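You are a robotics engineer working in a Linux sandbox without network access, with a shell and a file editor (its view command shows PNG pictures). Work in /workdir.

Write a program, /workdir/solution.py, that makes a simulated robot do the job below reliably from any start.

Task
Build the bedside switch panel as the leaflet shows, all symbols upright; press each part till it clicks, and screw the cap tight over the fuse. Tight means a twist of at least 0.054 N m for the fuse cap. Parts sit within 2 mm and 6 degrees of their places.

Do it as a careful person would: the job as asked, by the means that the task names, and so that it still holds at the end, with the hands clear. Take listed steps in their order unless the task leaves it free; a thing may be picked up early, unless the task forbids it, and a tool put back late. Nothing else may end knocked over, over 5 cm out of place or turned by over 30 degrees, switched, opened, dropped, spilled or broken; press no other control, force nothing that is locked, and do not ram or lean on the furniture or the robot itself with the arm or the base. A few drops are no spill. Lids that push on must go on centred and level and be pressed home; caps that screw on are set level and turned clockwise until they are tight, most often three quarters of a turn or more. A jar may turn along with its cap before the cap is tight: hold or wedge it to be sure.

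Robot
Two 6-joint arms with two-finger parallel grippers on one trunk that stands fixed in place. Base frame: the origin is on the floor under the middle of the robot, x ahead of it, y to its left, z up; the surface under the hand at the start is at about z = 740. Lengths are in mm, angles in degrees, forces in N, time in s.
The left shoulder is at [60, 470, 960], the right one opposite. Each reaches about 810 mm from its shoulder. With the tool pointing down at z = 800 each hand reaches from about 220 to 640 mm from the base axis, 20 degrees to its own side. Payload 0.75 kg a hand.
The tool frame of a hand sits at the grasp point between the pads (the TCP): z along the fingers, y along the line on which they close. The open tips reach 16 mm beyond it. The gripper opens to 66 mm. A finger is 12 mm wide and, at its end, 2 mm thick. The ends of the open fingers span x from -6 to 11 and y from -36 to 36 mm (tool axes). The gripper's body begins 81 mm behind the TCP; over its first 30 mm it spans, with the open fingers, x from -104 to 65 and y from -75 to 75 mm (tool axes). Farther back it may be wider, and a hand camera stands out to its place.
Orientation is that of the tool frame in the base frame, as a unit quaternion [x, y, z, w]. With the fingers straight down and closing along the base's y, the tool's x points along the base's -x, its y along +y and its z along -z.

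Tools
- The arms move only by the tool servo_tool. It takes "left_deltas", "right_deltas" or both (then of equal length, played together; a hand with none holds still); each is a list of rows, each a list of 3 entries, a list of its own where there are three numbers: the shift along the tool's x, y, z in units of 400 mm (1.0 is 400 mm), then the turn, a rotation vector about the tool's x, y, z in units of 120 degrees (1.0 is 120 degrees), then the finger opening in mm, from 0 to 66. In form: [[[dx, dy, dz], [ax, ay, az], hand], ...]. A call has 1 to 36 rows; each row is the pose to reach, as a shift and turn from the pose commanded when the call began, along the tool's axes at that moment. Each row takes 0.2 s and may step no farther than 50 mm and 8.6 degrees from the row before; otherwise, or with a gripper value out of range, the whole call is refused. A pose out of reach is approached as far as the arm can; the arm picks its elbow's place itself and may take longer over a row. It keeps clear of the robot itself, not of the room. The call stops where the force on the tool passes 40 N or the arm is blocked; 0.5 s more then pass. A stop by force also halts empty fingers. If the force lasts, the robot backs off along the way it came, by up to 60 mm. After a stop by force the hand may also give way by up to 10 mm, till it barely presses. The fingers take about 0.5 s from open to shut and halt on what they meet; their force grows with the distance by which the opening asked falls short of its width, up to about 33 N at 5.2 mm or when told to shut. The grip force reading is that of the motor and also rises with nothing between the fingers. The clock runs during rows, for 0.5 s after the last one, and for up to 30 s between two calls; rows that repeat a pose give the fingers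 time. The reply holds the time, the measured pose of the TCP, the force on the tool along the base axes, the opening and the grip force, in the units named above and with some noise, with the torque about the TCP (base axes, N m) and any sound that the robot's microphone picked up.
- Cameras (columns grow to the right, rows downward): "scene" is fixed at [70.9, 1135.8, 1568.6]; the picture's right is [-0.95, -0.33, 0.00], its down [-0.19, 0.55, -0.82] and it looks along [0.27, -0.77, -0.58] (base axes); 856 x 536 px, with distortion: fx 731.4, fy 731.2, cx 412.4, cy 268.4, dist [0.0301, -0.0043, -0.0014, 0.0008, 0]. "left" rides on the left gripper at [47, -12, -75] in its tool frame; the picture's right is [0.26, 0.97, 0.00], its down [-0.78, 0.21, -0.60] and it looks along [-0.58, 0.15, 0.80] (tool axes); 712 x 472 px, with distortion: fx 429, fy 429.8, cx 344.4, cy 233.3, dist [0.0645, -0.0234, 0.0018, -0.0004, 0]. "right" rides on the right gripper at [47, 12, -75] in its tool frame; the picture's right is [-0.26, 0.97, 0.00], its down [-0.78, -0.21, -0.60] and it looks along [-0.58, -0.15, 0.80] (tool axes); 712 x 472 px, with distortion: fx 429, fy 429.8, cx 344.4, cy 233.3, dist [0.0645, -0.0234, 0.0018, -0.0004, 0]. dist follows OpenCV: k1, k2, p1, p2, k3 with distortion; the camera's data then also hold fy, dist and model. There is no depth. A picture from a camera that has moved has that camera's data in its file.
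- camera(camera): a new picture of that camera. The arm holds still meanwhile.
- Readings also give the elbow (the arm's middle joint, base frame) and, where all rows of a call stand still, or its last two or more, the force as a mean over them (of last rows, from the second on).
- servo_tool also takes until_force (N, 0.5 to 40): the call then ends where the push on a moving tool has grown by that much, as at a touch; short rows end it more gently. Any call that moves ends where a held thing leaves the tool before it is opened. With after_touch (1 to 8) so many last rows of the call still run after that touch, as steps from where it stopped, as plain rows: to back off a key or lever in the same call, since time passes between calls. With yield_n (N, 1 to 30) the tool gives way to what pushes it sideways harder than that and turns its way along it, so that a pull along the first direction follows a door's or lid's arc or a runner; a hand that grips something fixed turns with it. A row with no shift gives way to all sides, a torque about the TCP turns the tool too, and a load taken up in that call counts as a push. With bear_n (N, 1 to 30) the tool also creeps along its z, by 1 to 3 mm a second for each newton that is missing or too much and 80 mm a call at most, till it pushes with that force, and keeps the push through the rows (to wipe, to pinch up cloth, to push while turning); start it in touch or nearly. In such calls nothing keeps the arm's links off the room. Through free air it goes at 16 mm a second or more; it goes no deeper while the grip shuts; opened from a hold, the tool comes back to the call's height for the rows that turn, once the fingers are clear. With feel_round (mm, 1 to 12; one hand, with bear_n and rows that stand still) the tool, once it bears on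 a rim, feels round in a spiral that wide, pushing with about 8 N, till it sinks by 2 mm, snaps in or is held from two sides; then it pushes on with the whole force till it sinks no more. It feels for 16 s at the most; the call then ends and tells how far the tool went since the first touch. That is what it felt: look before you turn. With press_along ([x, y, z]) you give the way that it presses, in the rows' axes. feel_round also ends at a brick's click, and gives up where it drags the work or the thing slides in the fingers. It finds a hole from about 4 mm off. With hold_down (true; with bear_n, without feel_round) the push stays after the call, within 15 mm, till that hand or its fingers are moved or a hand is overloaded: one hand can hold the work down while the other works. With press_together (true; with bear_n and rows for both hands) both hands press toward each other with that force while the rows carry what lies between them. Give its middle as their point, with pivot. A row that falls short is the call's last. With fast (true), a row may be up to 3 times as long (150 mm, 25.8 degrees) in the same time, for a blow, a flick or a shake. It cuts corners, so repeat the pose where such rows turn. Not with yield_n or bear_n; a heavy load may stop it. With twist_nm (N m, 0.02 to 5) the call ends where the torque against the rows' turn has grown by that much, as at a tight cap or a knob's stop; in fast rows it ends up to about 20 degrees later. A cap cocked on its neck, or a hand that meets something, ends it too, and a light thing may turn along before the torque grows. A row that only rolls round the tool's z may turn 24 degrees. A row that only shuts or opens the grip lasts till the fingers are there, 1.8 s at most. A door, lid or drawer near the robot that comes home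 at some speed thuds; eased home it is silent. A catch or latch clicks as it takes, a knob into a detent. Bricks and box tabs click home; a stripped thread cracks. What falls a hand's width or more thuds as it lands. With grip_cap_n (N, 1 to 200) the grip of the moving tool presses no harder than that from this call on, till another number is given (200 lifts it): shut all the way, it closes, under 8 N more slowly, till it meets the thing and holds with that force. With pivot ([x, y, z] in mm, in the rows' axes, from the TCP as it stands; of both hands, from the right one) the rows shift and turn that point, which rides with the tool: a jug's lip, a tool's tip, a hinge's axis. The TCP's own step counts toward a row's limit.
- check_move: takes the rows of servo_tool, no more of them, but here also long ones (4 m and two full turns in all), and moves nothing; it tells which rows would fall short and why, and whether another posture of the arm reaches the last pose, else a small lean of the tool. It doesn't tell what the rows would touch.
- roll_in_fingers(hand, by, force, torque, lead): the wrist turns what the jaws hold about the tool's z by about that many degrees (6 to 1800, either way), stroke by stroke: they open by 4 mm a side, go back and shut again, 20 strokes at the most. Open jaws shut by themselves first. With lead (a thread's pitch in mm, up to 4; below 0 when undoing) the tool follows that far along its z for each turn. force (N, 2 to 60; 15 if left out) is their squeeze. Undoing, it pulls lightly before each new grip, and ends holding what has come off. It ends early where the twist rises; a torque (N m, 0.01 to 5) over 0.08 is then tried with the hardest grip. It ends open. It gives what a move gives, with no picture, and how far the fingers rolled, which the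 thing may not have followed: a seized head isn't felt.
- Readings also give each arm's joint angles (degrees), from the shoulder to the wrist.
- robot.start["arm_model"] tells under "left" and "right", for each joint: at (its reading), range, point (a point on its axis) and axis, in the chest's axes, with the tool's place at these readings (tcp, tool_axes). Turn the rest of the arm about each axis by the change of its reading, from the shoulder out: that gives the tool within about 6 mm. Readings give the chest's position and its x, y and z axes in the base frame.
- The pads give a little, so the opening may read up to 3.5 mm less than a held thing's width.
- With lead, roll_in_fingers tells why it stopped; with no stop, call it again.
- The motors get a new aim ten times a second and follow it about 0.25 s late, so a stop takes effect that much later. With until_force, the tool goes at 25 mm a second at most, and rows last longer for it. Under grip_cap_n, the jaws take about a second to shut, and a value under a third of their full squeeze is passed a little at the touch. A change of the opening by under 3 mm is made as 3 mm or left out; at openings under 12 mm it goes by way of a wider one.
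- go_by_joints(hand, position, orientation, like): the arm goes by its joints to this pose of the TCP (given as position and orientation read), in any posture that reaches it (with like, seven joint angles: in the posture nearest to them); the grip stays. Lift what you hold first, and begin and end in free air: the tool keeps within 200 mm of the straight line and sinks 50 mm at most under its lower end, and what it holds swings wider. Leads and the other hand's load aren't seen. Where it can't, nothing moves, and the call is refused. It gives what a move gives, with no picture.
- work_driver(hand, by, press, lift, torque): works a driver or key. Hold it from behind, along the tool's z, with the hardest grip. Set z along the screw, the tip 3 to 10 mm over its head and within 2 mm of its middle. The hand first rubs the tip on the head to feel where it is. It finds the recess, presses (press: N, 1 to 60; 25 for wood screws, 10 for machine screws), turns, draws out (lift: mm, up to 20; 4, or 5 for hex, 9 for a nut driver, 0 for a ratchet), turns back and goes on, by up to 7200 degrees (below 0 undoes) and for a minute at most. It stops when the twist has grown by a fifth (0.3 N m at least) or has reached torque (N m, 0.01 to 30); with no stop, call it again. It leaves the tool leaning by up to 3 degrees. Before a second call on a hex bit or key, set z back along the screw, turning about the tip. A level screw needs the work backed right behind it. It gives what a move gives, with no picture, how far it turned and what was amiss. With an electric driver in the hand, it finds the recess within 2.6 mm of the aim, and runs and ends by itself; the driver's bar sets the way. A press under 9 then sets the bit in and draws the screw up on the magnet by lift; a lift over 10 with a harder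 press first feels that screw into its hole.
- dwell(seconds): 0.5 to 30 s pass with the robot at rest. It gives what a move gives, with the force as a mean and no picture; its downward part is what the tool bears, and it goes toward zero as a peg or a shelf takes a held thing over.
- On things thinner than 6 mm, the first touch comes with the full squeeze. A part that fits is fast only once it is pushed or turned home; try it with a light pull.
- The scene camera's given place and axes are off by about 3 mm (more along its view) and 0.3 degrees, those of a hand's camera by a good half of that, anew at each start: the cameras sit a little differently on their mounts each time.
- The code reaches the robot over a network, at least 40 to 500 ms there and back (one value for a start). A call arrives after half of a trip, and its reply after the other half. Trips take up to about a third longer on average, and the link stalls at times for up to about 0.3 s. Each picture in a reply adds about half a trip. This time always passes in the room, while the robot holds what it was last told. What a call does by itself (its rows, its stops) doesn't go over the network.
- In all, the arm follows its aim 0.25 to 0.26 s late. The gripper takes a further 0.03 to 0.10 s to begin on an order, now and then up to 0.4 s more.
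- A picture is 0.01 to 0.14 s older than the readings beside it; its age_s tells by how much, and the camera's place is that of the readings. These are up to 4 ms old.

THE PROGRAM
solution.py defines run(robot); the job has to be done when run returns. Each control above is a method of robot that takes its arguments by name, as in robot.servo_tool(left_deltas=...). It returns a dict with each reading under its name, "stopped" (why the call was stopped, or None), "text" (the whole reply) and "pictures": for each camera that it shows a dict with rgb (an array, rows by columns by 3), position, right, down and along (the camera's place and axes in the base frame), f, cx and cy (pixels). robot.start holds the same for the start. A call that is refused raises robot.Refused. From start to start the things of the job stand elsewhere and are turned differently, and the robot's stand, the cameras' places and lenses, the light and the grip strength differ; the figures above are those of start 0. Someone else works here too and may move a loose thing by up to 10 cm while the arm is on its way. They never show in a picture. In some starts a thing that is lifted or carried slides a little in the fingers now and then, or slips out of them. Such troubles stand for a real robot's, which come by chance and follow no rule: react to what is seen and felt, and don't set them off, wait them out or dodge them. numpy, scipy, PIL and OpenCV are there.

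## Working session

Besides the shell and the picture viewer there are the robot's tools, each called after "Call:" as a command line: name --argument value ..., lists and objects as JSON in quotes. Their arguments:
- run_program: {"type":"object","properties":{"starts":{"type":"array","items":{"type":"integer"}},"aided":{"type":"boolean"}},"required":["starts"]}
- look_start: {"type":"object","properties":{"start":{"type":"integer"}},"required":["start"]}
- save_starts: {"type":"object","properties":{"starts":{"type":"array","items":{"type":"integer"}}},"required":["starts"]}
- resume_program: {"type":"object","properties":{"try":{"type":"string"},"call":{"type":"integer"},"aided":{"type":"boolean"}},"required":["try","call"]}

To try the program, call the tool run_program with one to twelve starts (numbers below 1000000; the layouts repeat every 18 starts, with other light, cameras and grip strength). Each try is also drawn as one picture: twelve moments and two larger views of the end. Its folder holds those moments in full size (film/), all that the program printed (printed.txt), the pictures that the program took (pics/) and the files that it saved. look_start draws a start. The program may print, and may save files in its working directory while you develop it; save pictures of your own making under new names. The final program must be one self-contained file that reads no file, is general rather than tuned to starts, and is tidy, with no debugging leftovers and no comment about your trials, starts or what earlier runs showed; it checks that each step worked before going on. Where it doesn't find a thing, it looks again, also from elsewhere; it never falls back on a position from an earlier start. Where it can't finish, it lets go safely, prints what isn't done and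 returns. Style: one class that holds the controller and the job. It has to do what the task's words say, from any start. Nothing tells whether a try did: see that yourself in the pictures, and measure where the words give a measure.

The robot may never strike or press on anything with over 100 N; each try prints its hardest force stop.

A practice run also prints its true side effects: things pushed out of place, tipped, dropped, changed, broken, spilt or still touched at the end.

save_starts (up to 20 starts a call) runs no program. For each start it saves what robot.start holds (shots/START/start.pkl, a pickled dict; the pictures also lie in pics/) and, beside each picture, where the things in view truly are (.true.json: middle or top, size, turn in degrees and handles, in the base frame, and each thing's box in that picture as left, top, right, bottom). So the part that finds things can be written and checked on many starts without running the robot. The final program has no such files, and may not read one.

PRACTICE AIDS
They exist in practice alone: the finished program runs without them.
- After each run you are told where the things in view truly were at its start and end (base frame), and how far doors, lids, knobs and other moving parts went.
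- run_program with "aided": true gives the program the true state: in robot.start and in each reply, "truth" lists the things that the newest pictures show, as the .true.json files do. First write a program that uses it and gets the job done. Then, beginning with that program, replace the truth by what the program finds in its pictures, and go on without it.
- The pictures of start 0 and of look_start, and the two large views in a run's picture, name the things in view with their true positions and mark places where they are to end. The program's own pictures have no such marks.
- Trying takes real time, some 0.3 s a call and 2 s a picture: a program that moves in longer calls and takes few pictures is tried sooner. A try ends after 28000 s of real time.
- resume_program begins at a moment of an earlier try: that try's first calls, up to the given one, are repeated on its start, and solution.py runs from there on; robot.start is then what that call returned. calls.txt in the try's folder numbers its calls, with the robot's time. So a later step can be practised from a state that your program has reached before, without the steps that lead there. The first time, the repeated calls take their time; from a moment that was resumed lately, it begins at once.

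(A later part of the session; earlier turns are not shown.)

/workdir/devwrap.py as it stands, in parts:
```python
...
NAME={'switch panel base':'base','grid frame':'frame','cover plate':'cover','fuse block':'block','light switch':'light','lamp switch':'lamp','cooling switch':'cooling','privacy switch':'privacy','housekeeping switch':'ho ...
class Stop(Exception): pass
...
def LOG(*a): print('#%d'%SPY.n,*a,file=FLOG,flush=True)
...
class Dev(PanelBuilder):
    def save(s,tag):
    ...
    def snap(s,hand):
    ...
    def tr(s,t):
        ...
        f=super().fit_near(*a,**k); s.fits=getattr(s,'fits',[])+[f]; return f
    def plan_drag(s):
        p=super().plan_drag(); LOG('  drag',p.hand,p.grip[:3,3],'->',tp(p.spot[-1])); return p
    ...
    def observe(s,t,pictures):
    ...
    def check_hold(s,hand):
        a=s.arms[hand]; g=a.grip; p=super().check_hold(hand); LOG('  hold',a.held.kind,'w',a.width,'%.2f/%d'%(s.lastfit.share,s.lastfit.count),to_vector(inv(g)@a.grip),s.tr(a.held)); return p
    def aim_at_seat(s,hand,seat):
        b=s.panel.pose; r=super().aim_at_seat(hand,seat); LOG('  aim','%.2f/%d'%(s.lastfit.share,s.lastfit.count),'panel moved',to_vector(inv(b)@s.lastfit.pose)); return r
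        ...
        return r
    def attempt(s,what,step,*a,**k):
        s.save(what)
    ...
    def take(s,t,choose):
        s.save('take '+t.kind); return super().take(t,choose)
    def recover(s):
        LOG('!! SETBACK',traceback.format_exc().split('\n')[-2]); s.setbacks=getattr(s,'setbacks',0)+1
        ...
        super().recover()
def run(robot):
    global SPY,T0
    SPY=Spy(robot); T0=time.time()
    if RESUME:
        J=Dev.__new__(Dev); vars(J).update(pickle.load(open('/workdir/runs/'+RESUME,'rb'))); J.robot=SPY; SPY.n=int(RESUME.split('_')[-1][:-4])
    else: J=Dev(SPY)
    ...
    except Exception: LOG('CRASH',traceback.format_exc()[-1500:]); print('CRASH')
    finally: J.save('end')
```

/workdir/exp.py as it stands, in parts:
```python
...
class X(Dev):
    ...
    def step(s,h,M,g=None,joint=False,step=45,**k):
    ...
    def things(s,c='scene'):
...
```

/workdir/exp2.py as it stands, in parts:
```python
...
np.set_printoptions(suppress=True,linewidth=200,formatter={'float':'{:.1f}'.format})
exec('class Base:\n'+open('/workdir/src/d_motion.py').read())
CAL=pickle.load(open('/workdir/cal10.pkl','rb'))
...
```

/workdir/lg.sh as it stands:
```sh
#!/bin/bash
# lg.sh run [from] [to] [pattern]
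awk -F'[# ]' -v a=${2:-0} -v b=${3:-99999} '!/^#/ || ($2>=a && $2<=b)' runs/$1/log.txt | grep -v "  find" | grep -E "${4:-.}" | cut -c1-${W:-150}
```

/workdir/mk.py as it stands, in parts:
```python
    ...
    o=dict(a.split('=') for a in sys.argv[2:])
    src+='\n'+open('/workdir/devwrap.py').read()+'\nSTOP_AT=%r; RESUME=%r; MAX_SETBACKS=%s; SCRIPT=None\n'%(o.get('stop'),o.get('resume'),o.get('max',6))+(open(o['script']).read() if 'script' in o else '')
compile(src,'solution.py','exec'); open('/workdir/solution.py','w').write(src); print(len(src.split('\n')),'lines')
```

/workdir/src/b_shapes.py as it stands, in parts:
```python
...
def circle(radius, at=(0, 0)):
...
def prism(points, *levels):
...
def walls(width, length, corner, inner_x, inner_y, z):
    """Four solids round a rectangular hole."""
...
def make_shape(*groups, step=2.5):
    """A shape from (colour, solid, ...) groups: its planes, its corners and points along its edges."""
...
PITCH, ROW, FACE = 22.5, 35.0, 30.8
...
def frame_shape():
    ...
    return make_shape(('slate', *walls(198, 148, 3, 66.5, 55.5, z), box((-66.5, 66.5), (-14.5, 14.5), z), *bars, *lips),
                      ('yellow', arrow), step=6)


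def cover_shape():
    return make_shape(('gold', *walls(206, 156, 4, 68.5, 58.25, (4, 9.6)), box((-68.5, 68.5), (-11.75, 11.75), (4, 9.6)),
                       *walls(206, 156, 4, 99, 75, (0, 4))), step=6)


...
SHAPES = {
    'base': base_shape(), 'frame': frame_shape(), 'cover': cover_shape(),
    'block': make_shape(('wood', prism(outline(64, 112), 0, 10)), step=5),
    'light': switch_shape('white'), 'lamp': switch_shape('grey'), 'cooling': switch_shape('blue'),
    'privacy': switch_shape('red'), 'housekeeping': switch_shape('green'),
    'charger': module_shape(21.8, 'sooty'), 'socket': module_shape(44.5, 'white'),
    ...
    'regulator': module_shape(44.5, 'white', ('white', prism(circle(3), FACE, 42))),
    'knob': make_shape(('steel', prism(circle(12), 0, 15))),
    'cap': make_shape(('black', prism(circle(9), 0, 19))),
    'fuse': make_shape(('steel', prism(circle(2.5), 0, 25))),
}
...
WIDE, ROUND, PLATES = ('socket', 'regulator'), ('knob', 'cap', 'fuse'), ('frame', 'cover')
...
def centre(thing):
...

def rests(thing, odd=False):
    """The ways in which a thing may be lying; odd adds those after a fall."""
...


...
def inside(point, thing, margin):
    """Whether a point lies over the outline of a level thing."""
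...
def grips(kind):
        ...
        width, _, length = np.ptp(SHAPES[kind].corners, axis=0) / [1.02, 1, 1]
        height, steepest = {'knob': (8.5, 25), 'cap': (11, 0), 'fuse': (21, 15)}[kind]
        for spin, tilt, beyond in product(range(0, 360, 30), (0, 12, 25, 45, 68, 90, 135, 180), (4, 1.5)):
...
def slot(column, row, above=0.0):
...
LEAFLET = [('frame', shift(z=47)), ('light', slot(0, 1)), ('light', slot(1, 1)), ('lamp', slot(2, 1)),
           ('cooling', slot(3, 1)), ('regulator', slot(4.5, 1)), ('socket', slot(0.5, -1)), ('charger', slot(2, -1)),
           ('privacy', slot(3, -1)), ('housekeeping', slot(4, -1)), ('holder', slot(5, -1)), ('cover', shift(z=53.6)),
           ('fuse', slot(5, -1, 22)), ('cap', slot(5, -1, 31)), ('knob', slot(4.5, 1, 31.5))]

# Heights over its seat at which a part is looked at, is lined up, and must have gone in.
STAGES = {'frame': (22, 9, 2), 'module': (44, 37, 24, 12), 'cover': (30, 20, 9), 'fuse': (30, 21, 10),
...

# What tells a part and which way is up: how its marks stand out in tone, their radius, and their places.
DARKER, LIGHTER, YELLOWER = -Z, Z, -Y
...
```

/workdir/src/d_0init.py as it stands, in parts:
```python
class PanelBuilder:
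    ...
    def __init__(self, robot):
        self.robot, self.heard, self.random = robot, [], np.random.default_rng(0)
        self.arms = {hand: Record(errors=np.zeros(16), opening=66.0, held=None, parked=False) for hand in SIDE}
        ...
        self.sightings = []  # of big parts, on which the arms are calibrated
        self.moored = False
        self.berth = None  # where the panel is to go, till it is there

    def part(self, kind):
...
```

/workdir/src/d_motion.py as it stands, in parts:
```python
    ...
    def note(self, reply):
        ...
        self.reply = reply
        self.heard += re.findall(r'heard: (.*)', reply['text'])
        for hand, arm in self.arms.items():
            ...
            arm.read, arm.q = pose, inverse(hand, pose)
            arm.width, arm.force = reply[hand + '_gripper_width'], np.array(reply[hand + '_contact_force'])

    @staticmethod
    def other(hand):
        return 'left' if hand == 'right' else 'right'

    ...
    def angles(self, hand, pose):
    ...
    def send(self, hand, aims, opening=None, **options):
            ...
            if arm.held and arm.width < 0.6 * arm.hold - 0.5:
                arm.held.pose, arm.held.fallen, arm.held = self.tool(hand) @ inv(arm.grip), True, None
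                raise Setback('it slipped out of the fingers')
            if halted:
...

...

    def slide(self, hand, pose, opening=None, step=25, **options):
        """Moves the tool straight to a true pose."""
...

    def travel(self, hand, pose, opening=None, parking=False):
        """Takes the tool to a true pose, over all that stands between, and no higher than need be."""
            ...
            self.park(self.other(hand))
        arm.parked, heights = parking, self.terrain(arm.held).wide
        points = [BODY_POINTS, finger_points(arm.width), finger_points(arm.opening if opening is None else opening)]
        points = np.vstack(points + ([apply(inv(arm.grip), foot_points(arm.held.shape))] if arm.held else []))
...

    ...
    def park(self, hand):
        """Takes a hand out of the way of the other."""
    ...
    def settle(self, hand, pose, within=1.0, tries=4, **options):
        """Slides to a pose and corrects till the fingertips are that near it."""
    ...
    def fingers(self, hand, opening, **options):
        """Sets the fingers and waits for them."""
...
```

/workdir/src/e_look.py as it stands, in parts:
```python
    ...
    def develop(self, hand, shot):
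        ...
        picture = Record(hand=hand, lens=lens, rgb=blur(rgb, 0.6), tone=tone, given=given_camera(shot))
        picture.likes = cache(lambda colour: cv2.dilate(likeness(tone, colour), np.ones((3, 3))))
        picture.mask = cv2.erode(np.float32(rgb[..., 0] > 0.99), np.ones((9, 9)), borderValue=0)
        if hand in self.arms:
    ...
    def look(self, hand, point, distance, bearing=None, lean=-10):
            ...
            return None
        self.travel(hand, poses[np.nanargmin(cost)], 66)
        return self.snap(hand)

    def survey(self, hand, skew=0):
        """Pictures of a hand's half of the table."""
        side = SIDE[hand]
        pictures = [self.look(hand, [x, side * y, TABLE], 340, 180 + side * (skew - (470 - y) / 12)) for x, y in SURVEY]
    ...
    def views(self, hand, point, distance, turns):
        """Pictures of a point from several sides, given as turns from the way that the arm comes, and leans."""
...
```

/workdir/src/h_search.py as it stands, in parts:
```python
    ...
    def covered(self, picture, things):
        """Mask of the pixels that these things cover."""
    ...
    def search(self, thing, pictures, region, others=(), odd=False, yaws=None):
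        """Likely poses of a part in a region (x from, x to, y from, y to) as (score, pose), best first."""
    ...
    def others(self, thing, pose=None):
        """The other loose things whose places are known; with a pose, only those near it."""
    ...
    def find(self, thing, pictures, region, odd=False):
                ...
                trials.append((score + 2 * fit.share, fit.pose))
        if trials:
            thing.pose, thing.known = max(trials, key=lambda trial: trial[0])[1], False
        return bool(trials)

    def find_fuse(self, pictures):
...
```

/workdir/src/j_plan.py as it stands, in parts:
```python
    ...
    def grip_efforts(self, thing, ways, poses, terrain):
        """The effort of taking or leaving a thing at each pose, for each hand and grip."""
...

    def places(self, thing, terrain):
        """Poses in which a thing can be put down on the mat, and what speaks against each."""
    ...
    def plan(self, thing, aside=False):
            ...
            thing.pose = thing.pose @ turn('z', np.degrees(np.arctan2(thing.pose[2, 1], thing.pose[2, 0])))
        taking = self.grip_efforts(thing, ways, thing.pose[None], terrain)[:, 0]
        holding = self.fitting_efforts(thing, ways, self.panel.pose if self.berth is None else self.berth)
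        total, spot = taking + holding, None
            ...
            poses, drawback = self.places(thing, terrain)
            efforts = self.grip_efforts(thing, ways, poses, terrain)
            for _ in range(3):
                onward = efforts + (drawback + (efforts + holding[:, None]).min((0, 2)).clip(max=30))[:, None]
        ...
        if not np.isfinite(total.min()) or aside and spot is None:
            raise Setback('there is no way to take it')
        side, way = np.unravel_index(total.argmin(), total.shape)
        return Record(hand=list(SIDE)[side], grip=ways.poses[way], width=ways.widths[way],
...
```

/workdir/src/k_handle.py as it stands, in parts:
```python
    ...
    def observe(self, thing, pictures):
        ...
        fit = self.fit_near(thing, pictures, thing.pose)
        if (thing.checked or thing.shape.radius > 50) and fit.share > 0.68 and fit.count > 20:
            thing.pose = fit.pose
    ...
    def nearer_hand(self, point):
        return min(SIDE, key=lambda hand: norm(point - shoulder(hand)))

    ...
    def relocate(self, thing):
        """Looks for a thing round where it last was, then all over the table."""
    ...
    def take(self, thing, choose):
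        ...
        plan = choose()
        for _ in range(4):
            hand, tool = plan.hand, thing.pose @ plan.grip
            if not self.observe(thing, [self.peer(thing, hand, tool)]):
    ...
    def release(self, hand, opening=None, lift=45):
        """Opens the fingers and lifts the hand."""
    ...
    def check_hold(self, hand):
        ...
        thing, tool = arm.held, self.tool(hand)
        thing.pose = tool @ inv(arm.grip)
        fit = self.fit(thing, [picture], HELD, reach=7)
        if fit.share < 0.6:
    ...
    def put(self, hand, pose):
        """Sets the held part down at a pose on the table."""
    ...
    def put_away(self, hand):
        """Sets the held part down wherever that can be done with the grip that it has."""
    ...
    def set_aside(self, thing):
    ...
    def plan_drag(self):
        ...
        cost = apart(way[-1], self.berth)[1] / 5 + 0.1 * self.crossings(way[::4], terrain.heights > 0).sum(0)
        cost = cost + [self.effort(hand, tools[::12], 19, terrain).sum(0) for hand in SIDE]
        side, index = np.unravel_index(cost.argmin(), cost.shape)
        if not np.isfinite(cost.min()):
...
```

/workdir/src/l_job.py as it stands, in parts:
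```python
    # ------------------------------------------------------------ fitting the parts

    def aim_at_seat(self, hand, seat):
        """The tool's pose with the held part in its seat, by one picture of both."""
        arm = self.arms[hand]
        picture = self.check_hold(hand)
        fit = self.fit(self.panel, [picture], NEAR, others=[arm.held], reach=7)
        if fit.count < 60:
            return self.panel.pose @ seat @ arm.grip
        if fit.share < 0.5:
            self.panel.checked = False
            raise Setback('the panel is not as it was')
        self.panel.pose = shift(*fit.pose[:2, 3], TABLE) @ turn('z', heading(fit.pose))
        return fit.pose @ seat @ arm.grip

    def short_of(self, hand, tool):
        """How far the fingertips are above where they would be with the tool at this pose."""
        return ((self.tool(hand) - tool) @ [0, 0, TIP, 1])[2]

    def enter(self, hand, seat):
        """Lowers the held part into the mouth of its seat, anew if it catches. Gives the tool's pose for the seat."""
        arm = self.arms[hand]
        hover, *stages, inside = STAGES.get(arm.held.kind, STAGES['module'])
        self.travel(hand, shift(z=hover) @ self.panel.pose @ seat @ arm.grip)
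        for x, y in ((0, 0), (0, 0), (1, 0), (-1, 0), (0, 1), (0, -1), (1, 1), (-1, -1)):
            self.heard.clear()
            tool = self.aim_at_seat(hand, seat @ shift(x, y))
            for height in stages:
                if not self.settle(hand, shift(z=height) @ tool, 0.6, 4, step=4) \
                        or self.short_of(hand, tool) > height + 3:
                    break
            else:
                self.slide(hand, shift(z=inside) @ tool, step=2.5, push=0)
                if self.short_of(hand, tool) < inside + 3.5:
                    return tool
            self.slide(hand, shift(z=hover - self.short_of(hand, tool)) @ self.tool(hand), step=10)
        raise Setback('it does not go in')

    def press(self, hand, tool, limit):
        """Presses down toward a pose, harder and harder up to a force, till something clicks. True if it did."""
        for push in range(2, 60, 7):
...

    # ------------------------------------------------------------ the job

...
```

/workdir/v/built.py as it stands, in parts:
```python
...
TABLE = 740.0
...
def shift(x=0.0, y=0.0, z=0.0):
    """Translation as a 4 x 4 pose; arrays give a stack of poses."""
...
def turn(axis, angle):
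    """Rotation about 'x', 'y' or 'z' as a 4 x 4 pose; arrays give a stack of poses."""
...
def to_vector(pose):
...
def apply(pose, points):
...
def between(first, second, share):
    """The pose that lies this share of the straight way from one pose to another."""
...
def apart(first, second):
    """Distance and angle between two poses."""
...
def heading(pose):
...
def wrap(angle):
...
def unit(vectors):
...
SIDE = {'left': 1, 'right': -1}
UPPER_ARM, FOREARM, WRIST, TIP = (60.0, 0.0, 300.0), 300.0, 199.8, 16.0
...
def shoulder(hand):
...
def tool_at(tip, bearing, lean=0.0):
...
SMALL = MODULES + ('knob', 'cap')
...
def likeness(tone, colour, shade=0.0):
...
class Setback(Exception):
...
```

```bash
cd /workdir; cp -r src src_bak_040; python3 - <<'E'
import re
def sub(f,a,b,c=1):
    t=open('src/'+f).read(); assert t.count(a)>=1,(f,a); open('src/'+f,'w').write(t.replace(a,b) if c==0 else t.replace(a,b,c))
sub('b_shapes.py',"""('yellow', arrow), step=6)""","""('yellow', arrow), step=5)""")
sub('b_shapes.py',"""*walls(206, 156, 4, 99, 75, (0, 4))), step=6)""","""*walls(206, 156, 4, 99, 75, (0, 4))), step=4)""")
sub('b_shapes.py',"prism(circle(12), 0, 15)))","prism(circle(12), 0, 15)), step=1.5)")
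sub('b_shapes.py',"prism(circle(9), 0, 19)))","prism(circle(9), 0, 19)), step=1.5)")
sub('b_shapes.py',"prism(circle(2.5), 0, 25)))","prism(circle(2.5), 0, 25)), step=1.2)")
sub('b_shapes.py',"'fuse': (21, 15)}","'fuse': (21, 45)}")
sub('b_shapes.py',"('cap', slot(5, -1, 31)), ('knob', slot(4.5, 1, 31.5))]","('cap', slot(5, -1, 31.7)), ('knob', slot(4.5, 1, 32))]")
t=open('src/b_shapes.py').read()
a=t.index('# Heights over its seat'); b=t.index('# What tells a part')
t=t[:a]+'''# Heights over its seat at which a part is looked at, is lined up, and reaches the mouth of its seat.
STAGES = {'frame': (22, 9, 5), 'module': (44, 37, 24, 21), 'cover': (28, 19, 15, 14), 'fuse': (28, 17, 14),
          'cap': (26, 18, 8, 7), 'knob': (24, 14, 10)}
# Where it is aimed, try by try: toward the shoulder, since a touch drives the hand outward, and across that.
AIMS = [(1, 0), (1, 0), (2, 0), (0, 0), (1, 1), (1, -1), (2.5, 1), (2.5, -1)]

'''+t[b:]
open('src/b_shapes.py','w').write(t)
sub('b_shapes.py','''def rests(thing, odd=False):''','''def symmetries(thing):
    """The turns that leave a small part's outline as it is."""
    if thing.kind in ROUND:
        return shift(*thing.shape.middle) @ turn('y', np.array([0, 180])) @ shift(*-thing.shape.middle)
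    return turn('z', np.arange(0, 360, 90 if thing.kind in WIDE else 180))


def rests(thing, odd=False):''')
sub('h_search.py','''        flips = [shift(*thing.shape.middle) @ turn('y', angle) @ shift(*-thing.shape.middle) for angle in (0, 180)] \\
            if thing.kind in ROUND else turn('z', np.arange(0, 360, 90 if thing.kind in WIDE else 180))
        for twin, pose in product([part for part in self.parts if part.kind in alike and not part.fitted],
                                  thing.pose @ np.array(flips)):''','''        flips = symmetries(thing)
        for twin, pose in product([part for part in self.parts if part.kind in alike and not part.fitted],
                                  thing.pose @ flips):''')
sub('h_search.py','''        if trials:
            thing.pose, thing.known = max(trials, key=lambda trial: trial[0])[1], False
        return bool(trials)
''','''        if not trials:
            return False
        last, thing.pose = thing.pose, max(trials, key=lambda trial: trial[0])[1]
        if thing.known and last is not None:
            twins = thing.pose @ symmetries(thing)
            gaps = norm((twins - last) @ ([[0, 0], [0, 0], [0, 20], [1, 1]] if thing.kind in ROUND else
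                                          [[0, 0], [20, 0], [0, 20], [1, 1]]), axis=1).max(1)
            thing.pose, thing.known = twins[gaps.argmin()], gaps.min() < 8
        else:
            thing.known = False
        return True
''')
sub('d_motion.py',"""        arm.parked, heights = parking, self.terrain(arm.held).wide
""","""        arm.parked, heights, opening = parking, self.terrain(arm.held).wide, None if arm.held else opening
""")
sub('d_motion.py',"""self.heard += re.findall(r'heard: (.*)', reply['text'])""","""self.clicked |= bool(re.search(r'heard: .*(snap|click)', reply['text']))""")
sub('d_motion.py',"""            arm.width, arm.force = reply[hand + '_gripper_width'], np.array(reply[hand + '_contact_force'])
""","""            arm.width, arm.force = reply[hand + '_gripper_width'], np.array(reply[hand + '_contact_force'])
            arm.twist = -pose[:3, 2] @ reply[hand + '_wrist_torque']
            if arm.held:
                arm.held.pose = self.tool(hand) @ inv(arm.grip)
""")
sub('d_motion.py',"""                arm.held.pose, arm.held.fallen, arm.held = self.tool(hand) @ inv(arm.grip), True, None
""","""                arm.held.fallen, arm.held.checked, arm.held = True, False, None
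""")
sub('d_0init.py',"self.robot, self.heard, self.random = robot, [], np.random.default_rng(0)","self.robot, self.clicked, self.random = robot, False, np.random.default_rng(0)")
sub('e_look.py',"""        self.travel(hand, poses[np.nanargmin(cost)], 66)
        return self.snap(hand)
""","""        self.travel(hand, poses[np.nanargmin(cost)], 66)
        picture = self.snap(hand)
        if arm.held:
            picture.mask *= 1 - self.covered(picture, [arm.held])
        return picture
""")
sub('k_handle.py',"""        if (thing.checked or thing.shape.radius > 50) and fit.share > 0.68 and fit.count > 20:""",
"""        if fit.count > 20 and fit.share > (0.68 if thing.shape.radius > 50 else 0.6 if thing.checked else 1):""")
sub('k_handle.py',"""        return min(SIDE, key=lambda hand: norm(point - shoulder(hand)))""","""        return min(SIDE, key=lambda hand: norm(point - shoulder(hand)) + 300 * bool(self.arms[hand].held))""")
sub('k_handle.py',"""        for _ in range(4):
            hand, tool = plan.hand""","""        for _ in range(6):
            hand, tool = plan.hand""")
sub('k_handle.py',"""        thing.pose = tool @ inv(arm.grip)
        fit = self.fit(thing, [picture], HELD, reach=7)""","""        fit = self.fit(thing, [picture], HELD, reach=7)""")
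sub('j_plan.py',"""        taking = self.grip_efforts(thing, ways, thing.pose[None], terrain)[:, 0]
""","""        taking = self.grip_efforts(thing, ways, thing.pose[None], terrain)[:, 0] - self.poised(thing.pose @ ways.poses)
""")
sub('j_plan.py',"""    def places(self""","""    def poised(self, tools):
        \"\"\"What speaks for each hand and grip because the hand already hovers over it.\"\"\"
        distance, angle = apart(np.array([self.tool(hand) for hand in SIDE])[:, None].repeat(len(tools), 1).reshape(-1, 4, 4),
                                np.tile(tools, (2, 1, 1)))
        return 0.4 * ((distance < 150) & (angle < 25)).reshape(2, -1)

    def places(self""")
sub('j_plan.py',"""        distance, angle = apart(np.array([self.tool(hand) for hand in SIDE])[:, None].repeat(len(tools), 1).reshape(-1, 4, 4),
                                np.tile(tools, (2, 1, 1)))
        return 0.4 * ((distance < 150) & (angle < 25)).reshape(2, -1)
""","""        gaps = [apart(self.tool(hand), tools) for hand in SIDE]
        return np.array([0.4 * (distance < 150) * (angle < 25) for distance, angle in gaps])
""")
sub('k_handle.py',"""tools[::12], 19, terrain).sum(0) for hand in SIDE]
""","""tools[::12], 19, terrain).sum(0) for hand in SIDE] - self.poised(tools[0])
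""")
t=open('src/l_job.py').read()
a=t.index('    # ------------------------------------------------------------ the job')
new='''    # ------------------------------------------------------------ fitting the parts

    def see_panel(self, picture, part):
        """The panel's pose as a picture from near by has it, in which a part hides some of it."""
        fit = self.fit(self.panel, [picture], NEAR, others=[part], reach=7)
        if fit.count < 60:
            return self.panel.pose
        if fit.share < 0.5:
            self.panel.checked = False
            raise Setback('the panel is not as it was')
        self.panel.pose = shift(*fit.pose[:2, 3], TABLE) @ turn('z', heading(fit.pose))
        return fit.pose

    def miss(self, hand, tool):
        """How far the fingertips are from where they would be with the tool at this pose."""
        return ((self.tool(hand) - tool) @ [0, 0, TIP, 1])[:3]

    def choose_seat(self, hand):
        """The pose on the panel that suits the arm best for the held part; for the cap, one that leaves it a turn."""
        arm = self.arms[hand]
        seats = self.seats(arm.held, np.eye(4))
        poses = self.panel.pose @ seats @ arm.grip
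        q = self.angles(hand, poses)
        way = abs(q[:, 5] - 120 * SIDE[hand]) / 50 if arm.held.kind == 'cap' else abs(q - arm.q).sum(-1) / 1000
        cost = np.nan_to_num(self.effort(hand, poses) + way, nan=np.inf, posinf=np.inf)
        if not np.isfinite(cost.min()):
            raise Setback('its seat is out of reach')
        return seats[cost.argmin()]

    def enter(self, hand, seat):
        """Lowers the held part into the mouth of its seat, anew if it catches. Gives the tool's pose for the seat."""
        arm = self.arms[hand]
        hover, *stages, mouth = STAGES.get(arm.held.kind, STAGES['module'])
        self.travel(hand, shift(z=hover) @ self.panel.pose @ seat @ arm.grip)
        inward = unit((shoulder(hand) - centre(arm.held)) * [1, 1, 0])
        for near, aside in AIMS:
            picture = self.check_hold(hand)
            tool = self.see_panel(picture, arm.held) @ seat @ arm.grip
            self.clicked, aim = False, shift(*(near * inward + aside * np.cross(Z, inward))) @ tool
            if all(self.settle(hand, shift(z=height) @ aim, 0.6, 3, step=4) and self.miss(hand, aim)[2] < height + 3
                   for height in stages):
                self.slide(hand, shift(z=mouth - 5) @ aim, step=1.5, push=0)
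                for across in (4, 4 if arm.held.kind in ROUND else 6):
                    if self.miss(hand, aim)[2] > mouth - 1.5:
                        self.wiggle(hand, shift(z=mouth - 4) @ aim, 6, across)
                if self.miss(hand, aim)[2] < mouth - 1.5:
                    return between(tool, shift(*self.miss(hand, tool)[:2]) @ tool, 0.5)
            self.slide(hand, shift(z=hover - self.miss(hand, aim)[2]) @ self.tool(hand), step=10)
        raise Setback('it does not go in')

    def press(self, hand, tool, limit):
        """Presses down toward a pose, harder and harder up to a force, till something clicks."""
        for push in range(2, 60, 7):
            if self.clicked or not self.slide(hand, tool, push=-push * Z, step=4):
                break
            if not 0.4 * push - 4 < self.arms[hand].force[2] < limit:
                break
        gap = self.miss(hand, tool)[2]
        self.slide(hand, self.tool(hand), push=0)
        return gap

    def press_on(self, hand, point, limit=40):
        """Presses on a point of the panel with the fingers shut. Gives how far above it they ended."""
        bearings, leans = (grid.ravel() for grid in np.meshgrid(np.arange(0, 360, 15), (0, -12, 12, 25)))
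        poses = tool_at(apply(self.panel.pose, point)[0], bearings, leans)
        cost = self.effort(hand, poses) + abs(self.angles(hand, poses) - self.arms[hand].q).sum(-1) / 300
        if not np.isfinite(cost).any():
            raise Setback('that is out of reach')
        tool = poses[np.nanargmin(cost + abs(leans) / 20)]
        self.travel(hand, shift(z=26) @ tool, 0)
        self.settle(hand, shift(z=14) @ tool, 1.2, 2, step=7)
        self.slide(hand, tool, step=3, push=-2 * Z)
        for across in (4, 6, 8):
            if self.miss(hand, tool)[2] > 6:
                self.wiggle(hand, shift(z=5) @ tool, 5, across)
        gap = self.press(hand, tool, limit) if self.miss(hand, tool)[2] <= 6 else self.miss(hand, tool)[2]
        self.slide(hand, shift(z=35) @ tool, step=15)
        return gap

    def press_home(self, hand, thing, seat):
        """Presses on a part that stands in its seat till it clicks."""
        top = thing.shape.corners[:, 2].max()
        spots = {'socket': [(0, 0, top)], 'regulator': [(0, 0, top)], 'holder': [(0, 0, top)], 'knob': [(0, 0, top)],
                 'frame': [(0, 0, top), (45, 0, top), (-45, 0, top)], 'cover': [(0, 0, top), (45, 0, top), (-45, 0, top)]}
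        spots = spots.get(thing.kind, [(0, 0, top - 1.6 * (top > FACE))])
        for spot in (spots * 3)[:4]:
            if not self.clicked and self.press_on(hand, apply(seat, np.array(spot))[0]) > 6:
                break
        if not self.clicked:
            thing.checked = False
            raise Setback('it does not click')

    def rolls(self, hand, tool, way):
        """Poses in which the tool goes round the cap's neck as far as the wrist can; way 1 is clockwise."""
        neck = (self.panel.pose @ self.part('cap').seat)[:3, 3]
        poses = shift(*neck) @ turn('z', -way * np.arange(6, 300, 6)) @ shift(*-neck) @ tool
        return poses[np.minimum.accumulate(np.minimum(self.room(hand, poses) + 4,
                                                      150 - abs(self.angles(hand, poses)[:, 5]))
                                           + 20 * (np.arange(len(poses)) < 3)) > 0]

    def take_cap_anew(self, hand, way):
        """Lets go of the cap on its neck, turns the wrist against the way and takes the cap again."""
        cap = self.part('cap')
        self.fingers(hand, 34)
        for stage in ('turn', 'centre'):
            panel = self.see_panel(self.snap(hand), cap)
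            tool = tool_at((panel @ cap.seat)[:3, 3] + 8 * Z, heading(self.tool(hand)))
            cap.pose = self.panel.pose @ cap.seat
            self.settle(hand, tool, 0.6, 3, step=5)
            if stage == 'turn':
                self.follow(hand, self.angles(hand, np.vstack([tool[None], self.rolls(hand, tool, -way)])))
        self.fingers(hand, 0)
        return tool

    def turn_cap(self, hand, tool, way, most):
        """Turns the cap on its neck by so many degrees, or till it stands firm against two grips running.
        Gives the angle."""
        arm, twists, firm = self.arms[hand], [], 0
        for _ in range(12):
            poses, width, begun = self.rolls(hand, tool, way), arm.width, len(twists)
            for k in range(0, len(poses) - 1, 2):
                pair = shift(z=-way * k / 40) @ poses[k:k + 2]
                free = self.follow(hand, self.angles(hand, pair), push=-3 * Z) and arm.width > width - 1.5
                twists.append(way * arm.twist)
                if not free or len(twists) > max(8, begun + 2) and np.mean(twists[-3:]) > np.median(twists) + 0.06:
                    firm += 1
                    break
                if 12 * len(twists) > most:
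                    return most
            else:
                firm = 0
            if firm == 2:
                break
            tool = self.take_cap_anew(hand, way)
        return 12 * len(twists)

    def screw(self, hand, tool):
        """Screws the cap, which stands on its neck, tight, and feels whether it has come down."""
        arm = self.arms[hand]
        cap, arm.held = arm.held, None
        angle = self.turn_cap(hand, shift(z=3.8) @ tool, 1, 1500)
        self.release(hand, 30)
        cap.pose = self.panel.pose @ cap.seat
        if self.press_on(hand, apply(cap.seat, 19 * Z)[0], 5) > 2.2:
            self.slide(hand, shift(z=-45) @ self.tool(hand), 34, step=6)
            self.turn_cap(hand, self.take_cap_anew(hand, -1), -1, angle % 1500 + 30)
            arm.held, arm.hold, arm.grip = cap, arm.width, inv(shift(z=4) @ cap.pose) @ self.tool(hand)
            raise Setback('it does not take the thread')

    def insert(self, thing, hand):
        """Fits the held part."""
        arm, seat = self.arms[hand], self.choose_seat(hand)
        tool = self.enter(hand, seat)
        if thing.kind == 'cap':
            self.slide(hand, shift(z=3) @ tool, step=2, push=-3 * Z)
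            self.screw(hand, tool)
        else:
            if thing.kind == 'fuse':
                self.slide(hand, shift(z=2) @ tool, step=3, push=0)
            elif thing.kind != 'cover':
                self.press(hand, tool, 29)
            self.release(hand, arm.width + 9)
            thing.pose = self.panel.pose @ seat
            if thing.kind != 'fuse':
                self.press_home(hand, thing, seat)
        self.join(thing, seat)

    def join(self, thing, seat):
        """From now on the part is one with the panel."""
        thing.fitted = True
        added = [(colour, apply(seat, solid)) for colour, solid in thing.shape.solids]
        self.panel.shape = make_shape(*self.panel.shape.solids, *added, step=4)

    def install(self, thing):
        """Takes a part from where it lies to its seat, changing the grip on the table as often as need be."""
        for other in self.parts:
            lost = other.pose is None or other.fallen and not other.checked
            if lost and (other is thing or thing.kind in PLATES and not other.fitted):
                self.relocate(other)
        for other in self.others(thing) if thing.kind in PLATES else []:
            if other.shape.radius < 50 and inside(centre(other), thing, 5):
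                self.set_aside(other)
        for _ in range(5):
            plan = self.take(thing, lambda: self.plan(thing))
            if plan.spot is None:
                return self.insert(thing, plan.hand)
            self.put(plan.hand, plan.spot)
        raise Setback('no grip leads to its seat')

'''
t=new+t[a:]
a=t.index('    def attempt('); b=t.index('\n\ndef run(robot)')
t=t[:a]+'''    def attempt(self, what, step, *arguments, tries=7):
        """Does a step, starting it again after a setback. False if it never worked."""
        for _ in range(tries):
            try:
                self.recover()
                step(*arguments)
                return True
            except (Setback, self.robot.Refused) as setback:
                self.report(what, setback)
        return False

    @staticmethod
    def report(what, setback):
        print(f'{what}: {setback}')

    def recover(self):
        """Makes sure of the panel's place and empties the hands."""
        if self.moored and not self.panel.checked:
            self.relocate(self.panel)
        for hand, arm in self.arms.items():
            if arm.held:
                self.put_away(hand)

    def retire(self):
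        for hand in SIDE:
            self.park(hand)

    def run(self):
        ready = bool(self.sightings) or self.attempt('survey', self.prepare, tries=3)
        ready = ready and (self.moored or self.attempt('base', self.bring_base))
        for thing in self.parts:
            ready = ready and (thing.fitted or self.attempt(thing.kind, self.install, thing))
        self.attempt('clearing the hands', self.retire, tries=3)
        left = [thing.kind for thing in self.parts if not thing.fitted]
        print('Not fitted: ' + ', '.join(left) if left else 'The panel is built.')
'''+t[b:]
open('src/l_job.py','w').write(t)
t=open('devwrap.py').read()
a=t.index('    def aim_at_seat('); b=t.index('    def slide(')
t=t[:a]+'''    def see_panel(s,picture,part):
        b=s.panel.pose
        try: return super().see_panel(picture,part)
        finally: LOG('  aim','%.2f/%d'%(s.lastfit.share,s.lastfit.count),'panel moved',to_vector(inv(b)@s.lastfit.pose))
    def wiggle(s,hand,pose,down,across):
        r=super().wiggle(hand,pose,down,across); LOG('    wiggle',across,'miss',s.miss(hand,pose),'F',s.arms[hand].force); return r
    def press_on(s,hand,point,limit=40):
        r=super().press_on(hand,point,limit); LOG('   press_on',point,'gap %.1f'%r,s.clicked); return r
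    def turn_cap(s,hand,*a):
        s.save('turn cap'); s.tw=[]; r=super().turn_cap(hand,*a); LOG('   turned',r,' '.join('%d'%round(100*x) for x in s.tw)); s.tw=None; return r
    def take_cap_anew(s,hand,way):
        w=s.arms[hand].width; tw,s.tw=getattr(s,'tw',None),None; r=super().take_cap_anew(hand,way); s.tw=tw
        LOG('   regrip w %.1f -> %.1f q6 %.0f'%(w,s.arms[hand].width,s.arms[hand].q[5]),s.tr(s.part('cap'))); return r
    def follow(s,hand,*a,**k):
        r=super().follow(hand,*a,**k)
        if getattr(s,'tw',None) is not None: s.tw.append(s.arms[hand].twist)
        return r
    def insert(s,t,hand):
        s.save('insert '+t.kind); return super().insert(t,hand)
    def retire(s):
        if all(t.fitted for t in s.parts):
            s.views('right',centre(s.panel),260,[(0,-10)]); LOG('FINAL',verdict(SPY.truth))
        super().retire()
'''+t[b:]
a=t.index('    def recover('); b=t.index('def run(robot)')
t=t[:a]+'''    def report(s,what,setback):
        LOG('!! SETBACK',traceback.format_exc().split('\\n')[-2]); s.setbacks=getattr(s,'setbacks',0)+1; print(what,setback)
        if s.setbacks>MAX_SETBACKS: raise Stop()
def verdict(truth):
    if not truth: return ''
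    b=[x for x in truth if x['name']=='switch panel base']
    if not b: return 'no base'
    P=shift(*b[0]['centre'][:2],TABLE)@turn('z',b[0]['yaw']); out=[]
    for k,seat in LEAFLET:
        c=apply(P@seat,SHAPES[k].middle)[0]; l=[x for x in truth if NAME.get(x['name'])==k]
        if not l: out.append(k+' unseen'); continue
        x=min(l,key=lambda x:norm(x['centre']-c)); d=x['centre']-c; dy=wrap(x['yaw']-b[0]['yaw'])
        if norm(d[:2])>2.5 or abs(d[2])>1.3 or x['tilt']>3 or (k not in ROUND+('cover',) and abs(dy)>4): out.append('%s %s %d'%(k,d,dy))
    return out
'''+t[b:]
t=t.replace("finally: J.save('end')","finally:\n        import resource; J.save('end'); LOG('cpu %.0f rss %d'%(time.process_time(),resource.getrusage(0).ru_maxrss/1000)); J.save('end')")
t=t.replace("SPY.n=int(RESUME.split('_')[-1][:-4])","SPY.n=int(RESUME.split('_')[-1][:-4]); J.clicked=getattr(J,'clicked',False); refresh(J)")
t=t.replace("def run(robot):","""def refresh(J):
    seats={id(t):s for t,(k,s) in zip(J.parts,LEAFLET)}
    for t in J.things[1:]: t.shape=SHAPES[t.kind]; t.seat=seats.get(id(t))
def run(robot):""")
open('devwrap.py','w').write(t)
E
python3 mk.py dev resume=023_start0/ck_725.pkl
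```

```text
1733 lines
```

Call:
resume_program --try "023_start0" --call 725 --aided true

```text
start 0: the program ran to its end; ended at 1545 s after 44 calls; force stops 0; side effects: none; picture: runs/041_start0/film.png
truly, at the start (base frame, mm): switch panel base middle [566.0, 102.0, 766.0], turned -100.0 degrees; fuse middle [440.0, -208.0, 756.0], turned -90.0 degrees; grid frame middle [620.0, 347.0, 745.0], turned 82.0 degrees; light switch middle [448.0, 296.0, 751.0], turned 116.0 degrees; light switch middle [478.0, -90.0, 751.0], turned -23.0 degrees; lamp switch middle [363.0, 426.0, 751.0], turned -50.0 degrees; cooling switch middle [443.0, 369.0, 751.0], turned -157.0 degrees; fan regulator middle [380.0, -105.0, 761.0], turned -169.0 degrees; socket module middle [401.0, 129.0, 755.0], turned -27.0 degrees; charger module middle [412.0, -307.0, 751.0], turned 31.0 degrees; privacy switch middle [437.0, 455.0, 751.0], turned 90.0 degrees; housekeeping switch middle [373.0, 18.0, 751.0], turned 93.0 degrees; fuse holder middle [321.0, 174.0, 751.0], turned -169.0 degrees; fuse cap middle [300.0, -131.0, 749.0], turned -77.0 degrees; cover plate middle [613.0, -189.0, 745.0], turned 89.0 degrees; regulator knob middle [486.0, -315.0, 747.0], turned 172.0 degrees
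truly, at the end (base frame, mm): 
cap there is no way to take it
cap there is no way to take it
cap there is no way to take it
cap there is no way to take it
cap there is no way to take it
cap there is no way to take it
stopped
```

```bash
cd /workdir; W=170 ./lg.sh 041_start0
```

```text
#725   plan cover right lean 12 q [21.0 64.0 42.0 11.0 69.0 -73.0] -> None 0.0s
#728   observe cover True 0.90/320 [609.2 -190.1 0.0] y89.0 t0.0  moved 0.5 0.0 
#728   plan cover right lean 12 q [21.0 64.0 42.0 11.0 69.0 -73.0] -> None 0.0s
#733 ==== insert cover real 10 sim 1485
#735   hold cover w 23.0 0.92/178 [0.3 0.9 -0.1 0.5 -2.2 -0.5] 
#735   aim 0.72/205 panel moved [-2.1 0.4 0.8 -0.1 0.1 0.0]
#736     slide push 0.0 miss [2.9 -2.6 -0.2] F [7.3 9.0 -4.5] w 23.0
#737     slide push 0.0 miss [-0.7 -1.4 -2.3] F [2.0 3.9 -4.5] w 23.0
#738     slide push 0.0 miss [-1.2 -2.2 -1.7] F [-4.2 -6.0 -1.5] w 23.0
#739     slide push 0.0 miss [1.6 1.2 1.9] F [-3.3 -3.0 0.6] w 23.0
#740     slide push 0.0 miss [0.0 -0.8 -0.9] F [2.6 2.4 -1.0] w 23.0
#741     slide push 0.0 miss [0.4 0.9 1.5] F [0.8 1.5 -2.0] w 23.0
#742     slide push 0.0 miss [0.9 1.2 2.7] F [-0.2 -1.0 3.8] w 23.0
#748     slide push 2.0 miss [0.7 0.7 3.9] F [0.1 -0.9 15.2] w 0.0
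#749     slide push 2.0 miss [0.9 0.6 4.3] F [6.1 7.7 2.2] w 0.0
#750     slide push 9.0 miss [1.1 0.9 3.8] F [-2.7 -4.4 18.3] w 0.0
#751     slide push 16.0 miss [1.0 0.9 3.8] F [-2.6 -4.6 22.4] w 0.0
#752     heard: snap
#752     slide push 23.0 miss [1.0 0.8 2.8] F [2.7 5.1 34.4] w 0.0
#754    press_on [0.0 0.0 63.2] gap 2.8 True
#754 ==== fuse real 36 sim 1519
#754   plan fuse right lean 12 q [30.0 34.0 98.0 15.0 43.0 -81.0] -> None 0.1s
#756   observe block True 0.97/31 [391.6 -209.5 0.0] y-90.1 t0.0  moved 0.5 0.1 
#756   observe fuse True 0.97/31 [435.8 -209.5 4.0] y-90.1 t0.0  moved 0.6 69.7 
#756   plan fuse right lean 12 q [30.0 35.0 97.0 15.0 45.0 -86.0] -> None 0.0s
#760 ==== insert fuse real 42 sim 1529
#762   hold fuse w 3.8 0.69/31 [0.7 0.4 0.4 -1.2 0.8 -0.2] 
#762   aim 0.70/427 panel moved [0.3 -1.0 0.7 -0.1 0.1 0.0]
#763     slide push 0.0 miss [0.5 0.4 0.3] F [-5.4 -6.9 -0.2] w 3.8
#764     slide push 0.0 miss [0.8 0.7 0.6] F [4.7 6.2 -1.5] w 3.8
#765     slide push 0.0 miss [1.5 0.1 0.6] F [7.0 7.8 -1.8] w 3.8
#766     slide push 0.0 miss [1.3 0.5 0.8] F [0.7 1.4 3.3] w 3.8
#767     slide push 0.0 miss [0.4 -1.0 -1.0] F [-1.4 -2.3 2.8] w 3.8
#769 ==== cap real 54 sim 1544
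#769 !! SETBACK <run_path>.Setback: there is no way to take it
#769 !! SETBACK <run_path>.Setback: there is no way to take it
#769 !! SETBACK <run_path>.Setback: there is no way to take it
#769 !! SETBACK <run_path>.Setback: there is no way to take it
#769 !! SETBACK <run_path>.Setback: there is no way to take it
#769 !! SETBACK <run_path>.Setback: there is no way to take it
#769 ==== end real 77 sim 1544
#769 cpu 26 rss 837
#769 ==== end real 77 sim 1544
```

```bash
cd /workdir; cat > ed.py <<'E'
def sub(f,a,b,c=1):
    f=f if '/' in f or f=='devwrap.py' else 'src/'+f
    t=open(f).read(); assert t.count(a)>=1,(f,a); open(f,'w').write(t.replace(a,b) if c==0 else t.replace(a,b,c))
def cut(f,a,b,new):
    "replace from the start of a up to the start of b (None: end of file)"
    f=f if '/' in f or f=='devwrap.py' else 'src/'+f
    t=open(f).read(); i=t.index(a); j=len(t) if b is None else t.index(b,i+1); open(f,'w').write(t[:i]+new+t[j:])
E
python3 - <<'E'
from ed import *
sub('e_look.py',"""        picture.likes = cache(lambda colour: cv2.dilate(likeness(tone, colour), np.ones((3, 3))))
""","""        packed = cache(lambda colour: cv2.dilate(np.uint8(255 * likeness(tone, colour)), np.ones((3, 3))))
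        picture.likes = lambda colour: packed(colour) / np.float32(255)
""")
sub('j_plan.py',"""            efforts = self.grip_efforts(thing, ways, poses, terrain)
""","""            efforts = np.concatenate([self.grip_efforts(thing, ways, some, terrain)
                                      for some in np.array_split(poses, 12)], 1)
""")
sub('j_plan.py',"""            raise Setback('there is no way to take it')
""","""            self.blocked = thing
            raise Setback('there is no way to take it')
""")
sub('d_0init.py',"""        self.moored = False
""","""        self.moored = False  # whether the base has come to where it is worked on
        self.blocked = None  # a part for which no grip was free
""")
sub('k_handle.py',"""    def plan_drag(""","""    def make_room(self, thing):
        \"\"\"Looks more closely round a part for which no grip is free, and if need be sets a neighbour aside.\"\"\"
        pictures = self.views(self.nearer_hand(centre(thing)), centre(thing), 220, ((-60, -10), (0, 10), (60, -10)))
        if not pictures or not self.observe(thing, pictures):
            self.relocate(thing)
        self.carve(pictures)
        try:
            self.plan(thing)
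        except Setback:
            near = [other for other in self.others(thing, thing.pose) if other.kind in SMALL]
            if near:
                self.set_aside(min(near, key=lambda other: norm(centre(other) - centre(thing))))
        self.blocked = None

    def plan_drag(""")
sub('l_job.py',"""                self.put_away(hand)
""","""                self.put_away(hand)
        if self.blocked:
            self.make_room(self.blocked)
""")
sub('l_job.py',"""        fit = self.fit(self.panel, [picture], NEAR, others=[part], reach=7)
        if fit.count < 60:
            return self.panel.pose
        if fit.share < 0.5:
            self.panel.checked = False
            raise Setback('the panel is not as it was')
        self.panel.pose = shift(*fit.pose[:2, 3], TABLE) @ turn('z', heading(fit.pose))
        return fit.pose
""","""        fit = self.fit(self.panel, [picture], NEAR, others=[part], reach=7)
        if fit.count >= 60 and fit.share < 0.5:
            self.panel.checked = False
            raise Setback('the panel is not as it was')
        self.seen = fit.pose if fit.count >= 60 else self.panel.pose
        self.panel.pose = shift(*self.seen[:2, 3], TABLE) @ turn('z', heading(self.seen))
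        return self.seen
""")
sub('d_0init.py',"""        self.berth = None""","""        self.seen = None  # the panel's pose as the working arm last saw it, that arm's errors included
        self.berth = None""")
sub('l_job.py',"""        poses = tool_at(apply(self.panel.pose, point)[0], bearings, leans)
""","""        poses = shift(z=7 * np.sin(np.radians(abs(leans)))) @ tool_at(apply(self.seen, point)[0], bearings, leans)
""")
sub('devwrap.py',"refresh(J)\n","J.blocked=getattr(J,'blocked',None); refresh(J); J.carve([])\n")
E
python3 mk.py dev resume=041_start0/ck_769.pkl
```

```text
1753 lines
```

Call:
resume_program --try "041_start0" --call 769 --aided true

```text
start 0: the program ran to its end; ended at 1953 s after 244 calls; force stops 0; side effects: none; picture: runs/042_start0/film.png
truly, at the start (base frame, mm): switch panel base middle [566.0, 102.0, 766.0], turned -100.0 degrees; fuse middle [440.0, -208.0, 756.0], turned -90.0 degrees; grid frame middle [620.0, 347.0, 745.0], turned 82.0 degrees; light switch middle [448.0, 296.0, 751.0], turned 116.0 degrees; light switch middle [478.0, -90.0, 751.0], turned -23.0 degrees; lamp switch middle [363.0, 426.0, 751.0], turned -50.0 degrees; cooling switch middle [443.0, 369.0, 751.0], turned -157.0 degrees; fan regulator middle [380.0, -105.0, 761.0], turned -169.0 degrees; socket module middle [401.0, 129.0, 755.0], turned -27.0 degrees; charger module middle [412.0, -307.0, 751.0], turned 31.0 degrees; privacy switch middle [437.0, 455.0, 751.0], turned 90.0 degrees; housekeeping switch middle [373.0, 18.0, 751.0], turned 93.0 degrees; fuse holder middle [321.0, 174.0, 751.0], turned -169.0 degrees; fuse cap middle [300.0, -131.0, 749.0], turned -77.0 degrees; cover plate middle [613.0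, -189.0, 745.0], turned 89.0 degrees; regulator knob middle [486.0, -315.0, 747.0], turned 172.0 degrees
truly, at the end (base frame, mm): switch panel base middle [392.0, 13.0, 766.0], turned -101.0 degrees; grid frame middle [392.0, 13.0, 793.0], turned -101.0 degrees; light switch middle [433.0, 39.0, 795.0], turned -101.0 degrees; light switch middle [437.0, 62.0, 795.0], turned -102.0 degrees; lamp switch middle [429.0, 17.0, 795.0], turned -101.0 degrees; cooling switch middle [424.0, -5.0, 795.0], turned -101.0 degrees; fan regulator middle [418.0, -38.0, 798.0], turned -101.0 degrees; socket module middle [367.0, 64.0, 793.0], turned -102.0 degrees; charger module middle [360.0, 31.0, 793.0], turned -101.0 degrees; privacy switch middle [356.0, 9.0, 795.0], turned -101.0 degrees; housekeeping switch middle [351.0, -13.0, 795.0], turned -102.0 degrees; fuse holder middle [326.0, -108.0, 758.0], turned 51.0 degrees; cover plate middle [392.0, 13.0, 799.0], turned 79.0 degrees; regulator knob middle [418.0, -38.0, 816.0], turned -119.0 degrees; vane middle [377.0, -482.0, 778.0], turned -90.0 degrees; vane middle [377.0, -438.0, 778.0], turned -90.0 degrees
The panel is built.
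```

```bash
cd /workdir; W=330 ./lg.sh 042_start0 | grep -v "slide push 0.0" | cut -c1-330; cat runs/042_start0/printed.txt | head
```

```text
#769   plan cap right lean 0 q [56.0 32.0 105.0 -1.0 41.0 -29.0] -> None 0.0s
#771   observe cap True 0.64/76 [296.3 -131.6 -0.0] y-6.1 t0.0 known moved 0.2 0.1 
#771   plan cap right lean 0 q [56.0 32.0 105.0 -1.0 41.0 -19.0] -> None 0.0s
#777 ==== insert cap real 7 sim 1556
#779   hold cap w 16.3 0.35/55 [1.4 1.6 -4.9 1.0 -2.3 0.4] | true cap d=[-6.7 -0.8 -4.5] y33 t0 z833.0
#779   aim 0.69/293 panel moved [0.3 0.9 0.7 -0.2 -0.2 0.1]
#785     slide push 3.0 miss [0.2 -0.4 -0.5] F [-1.0 -0.6 -3.2] w 16.3
#785 ==== turn cap real 21 sim 1571
#810   aim 0.63/121 panel moved [0.0 0.3 0.7 -0.1 -0.0 -0.1]
#816   aim 0.69/193 panel moved [0.1 -0.1 1.0 -0.1 0.2 -0.0]
#820    regrip w 16.3 -> 0.0 q6 -144 | true housekeeping d=[-8.7 -23.1 22.8] y-102 t0 z777.0
#846   aim 0.71/118 panel moved [-0.0 0.3 1.0 -0.0 0.0 0.1]
#852   aim 0.70/194 panel moved [0.1 -0.4 0.8 -0.1 -0.1 0.1]
#856    regrip w 0.0 -> 0.0 q6 -150 | true housekeeping d=[-8.7 -23.2 22.8] y-102 t0 z777.0
#882   aim 0.70/118 panel moved [0.6 0.4 0.2 -0.0 -0.1 -0.5]
#888   aim 0.72/186 panel moved [-0.8 -0.5 0.6 -0.1 0.0 0.4]
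#892    regrip w 0.0 -> 0.0 q6 -149 | true housekeeping d=[-8.8 -23.0 22.8] y-102 t0 z777.0
#918   aim 0.72/125 panel moved [0.6 0.3 0.3 -0.0 -0.1 -0.4]
#923   aim 0.71/189 panel moved [-0.6 -0.3 1.0 -0.1 0.0 0.4]
#927    regrip w 0.0 -> 0.0 q6 -149 | true housekeeping d=[-8.8 -23.0 22.8] y-102 t0 z777.0
#953   aim 0.71/110 panel moved [0.3 0.4 0.6 0.1 -0.1 -0.0]
#959   aim 0.72/192 panel moved [-0.4 -0.2 0.9 -0.1 0.1 -0.0]
#961    regrip w 0.0 -> 0.0 q6 -149 | true housekeeping d=[-8.6 -22.9 22.8] y-102 t0 z777.0
#968    turned 1500 3 2 1 -4 4 -3 -3 0 -2 -4 -3 -5 -2 -1 0 -2 0 4 5 3 -1 3 2 0 1 1 1 0 -3 2 1 4 -1 4 0 -4 3 6 1 -5 0 0 -1 -2 4 -2 -1 2 3 4 2 3 1 3 -2 6 -1 -3 -1 2 -2 -1 5 0 -1 -1 0 0 1 -2 0 7 1 1 1 2 0 3 1 0 4 -1 -4 0 2 -4 -2 -3 3 -4 -4 -3 6 0 0 -3 1 3 0 3 5 -4 4 3 -3 3 1 5 0 3 -2 -1 3 -2 -2 -5 4 -1 5 -4 -2 0 3 2 -1 5
#974     slide push 2.0 miss [-0.2 -0.8 -3.2] F [1.4 0.4 2.2] w 0.0
#975     slide push 2.0 miss [-0.8 -1.0 -2.3] F [3.2 4.9 -4.5] w 0.0
#977    press_on [56.2 -35.0 87.3] gap -2.3 False
#977 ==== knob real 190 sim 1888
#977   plan knob right lean 12 q [26.0 36.0 99.0 -18.0 42.0 90.0] -> None 0.1s
#979   observe knob True 0.59/92 [481.4 -315.8 -0.0] y0.4 t0.0 known moved 0.4 22.5 | true knob d=[-4.6 -0.8 0.5] y172 t0 z740.0
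#979   plan knob right lean 12 q [26.0 37.0 97.0 -18.0 44.0 95.0] -> None 0.1s
#984 ==== insert knob real 198 sim 1904
#986   hold knob w 22.2 0.71/63 [3.0 0.1 -2.0 0.9 -2.6 0.4] | true knob d=[-2.4 -1.0 -1.4] y-112 t1 z830.0
#986   aim 0.78/230 panel moved [-0.2 0.1 0.5 0.2 0.1 0.1]
#991     slide push 2.0 miss [-0.2 -0.1 8.3] F [-9.0 -11.8 15.0] w 22.2
#992     slide push 9.0 miss [0.5 0.3 8.1] F [-11.0 -12.7 20.3] w 22.2
#993     slide push 16.0 miss [0.5 0.5 7.8] F [-7.9 -7.3 27.1] w 22.2
#994     slide push 23.0 miss [-2.4 -0.8 -5.8] F [-0.9 0.1 27.7] w 20.2
#995     slide push 30.0 miss [-2.7 -1.0 -5.7] F [1.4 3.6 19.5] w 20.2
#996     slide push 37.0 miss [-2.8 -1.1 -5.8] F [3.8 4.5 23.3] w 20.2
#997     slide push 44.0 miss [-2.7 -1.0 -5.9] F [3.6 6.2 34.0] w 20.2
#1004     slide push 2.0 miss [0.4 0.7 1.1] F [1.5 2.1 10.3] w 0.0
#1005     slide push 2.0 miss [0.3 0.6 1.4] F [8.2 9.0 0.4] w 0.0
#1006     slide push 9.0 miss [0.1 0.8 1.0] F [-2.1 -2.5 11.7] w 0.0
#1007     heard: snap
#1007     slide push 16.0 miss [0.1 0.5 -0.2] F [-5.0 -6.1 18.9] w 0.0
#1009    press_on [45.0 35.0 83.6] gap -0.2 True
#1009 ==== clearing the hands real 236 sim 1943
#1011 FINAL ['holder [-20.9 -72.5 -36.6] 152', 'fuse [14.1 3.5 -49.1] 34', 'cap [-12.9 -4.5 -49.8] -143']
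#1013 ==== end real 241 sim 1953
#1013 cpu 6 rss 223
#1013 ==== end real 241 sim 1953
The panel is built.
```

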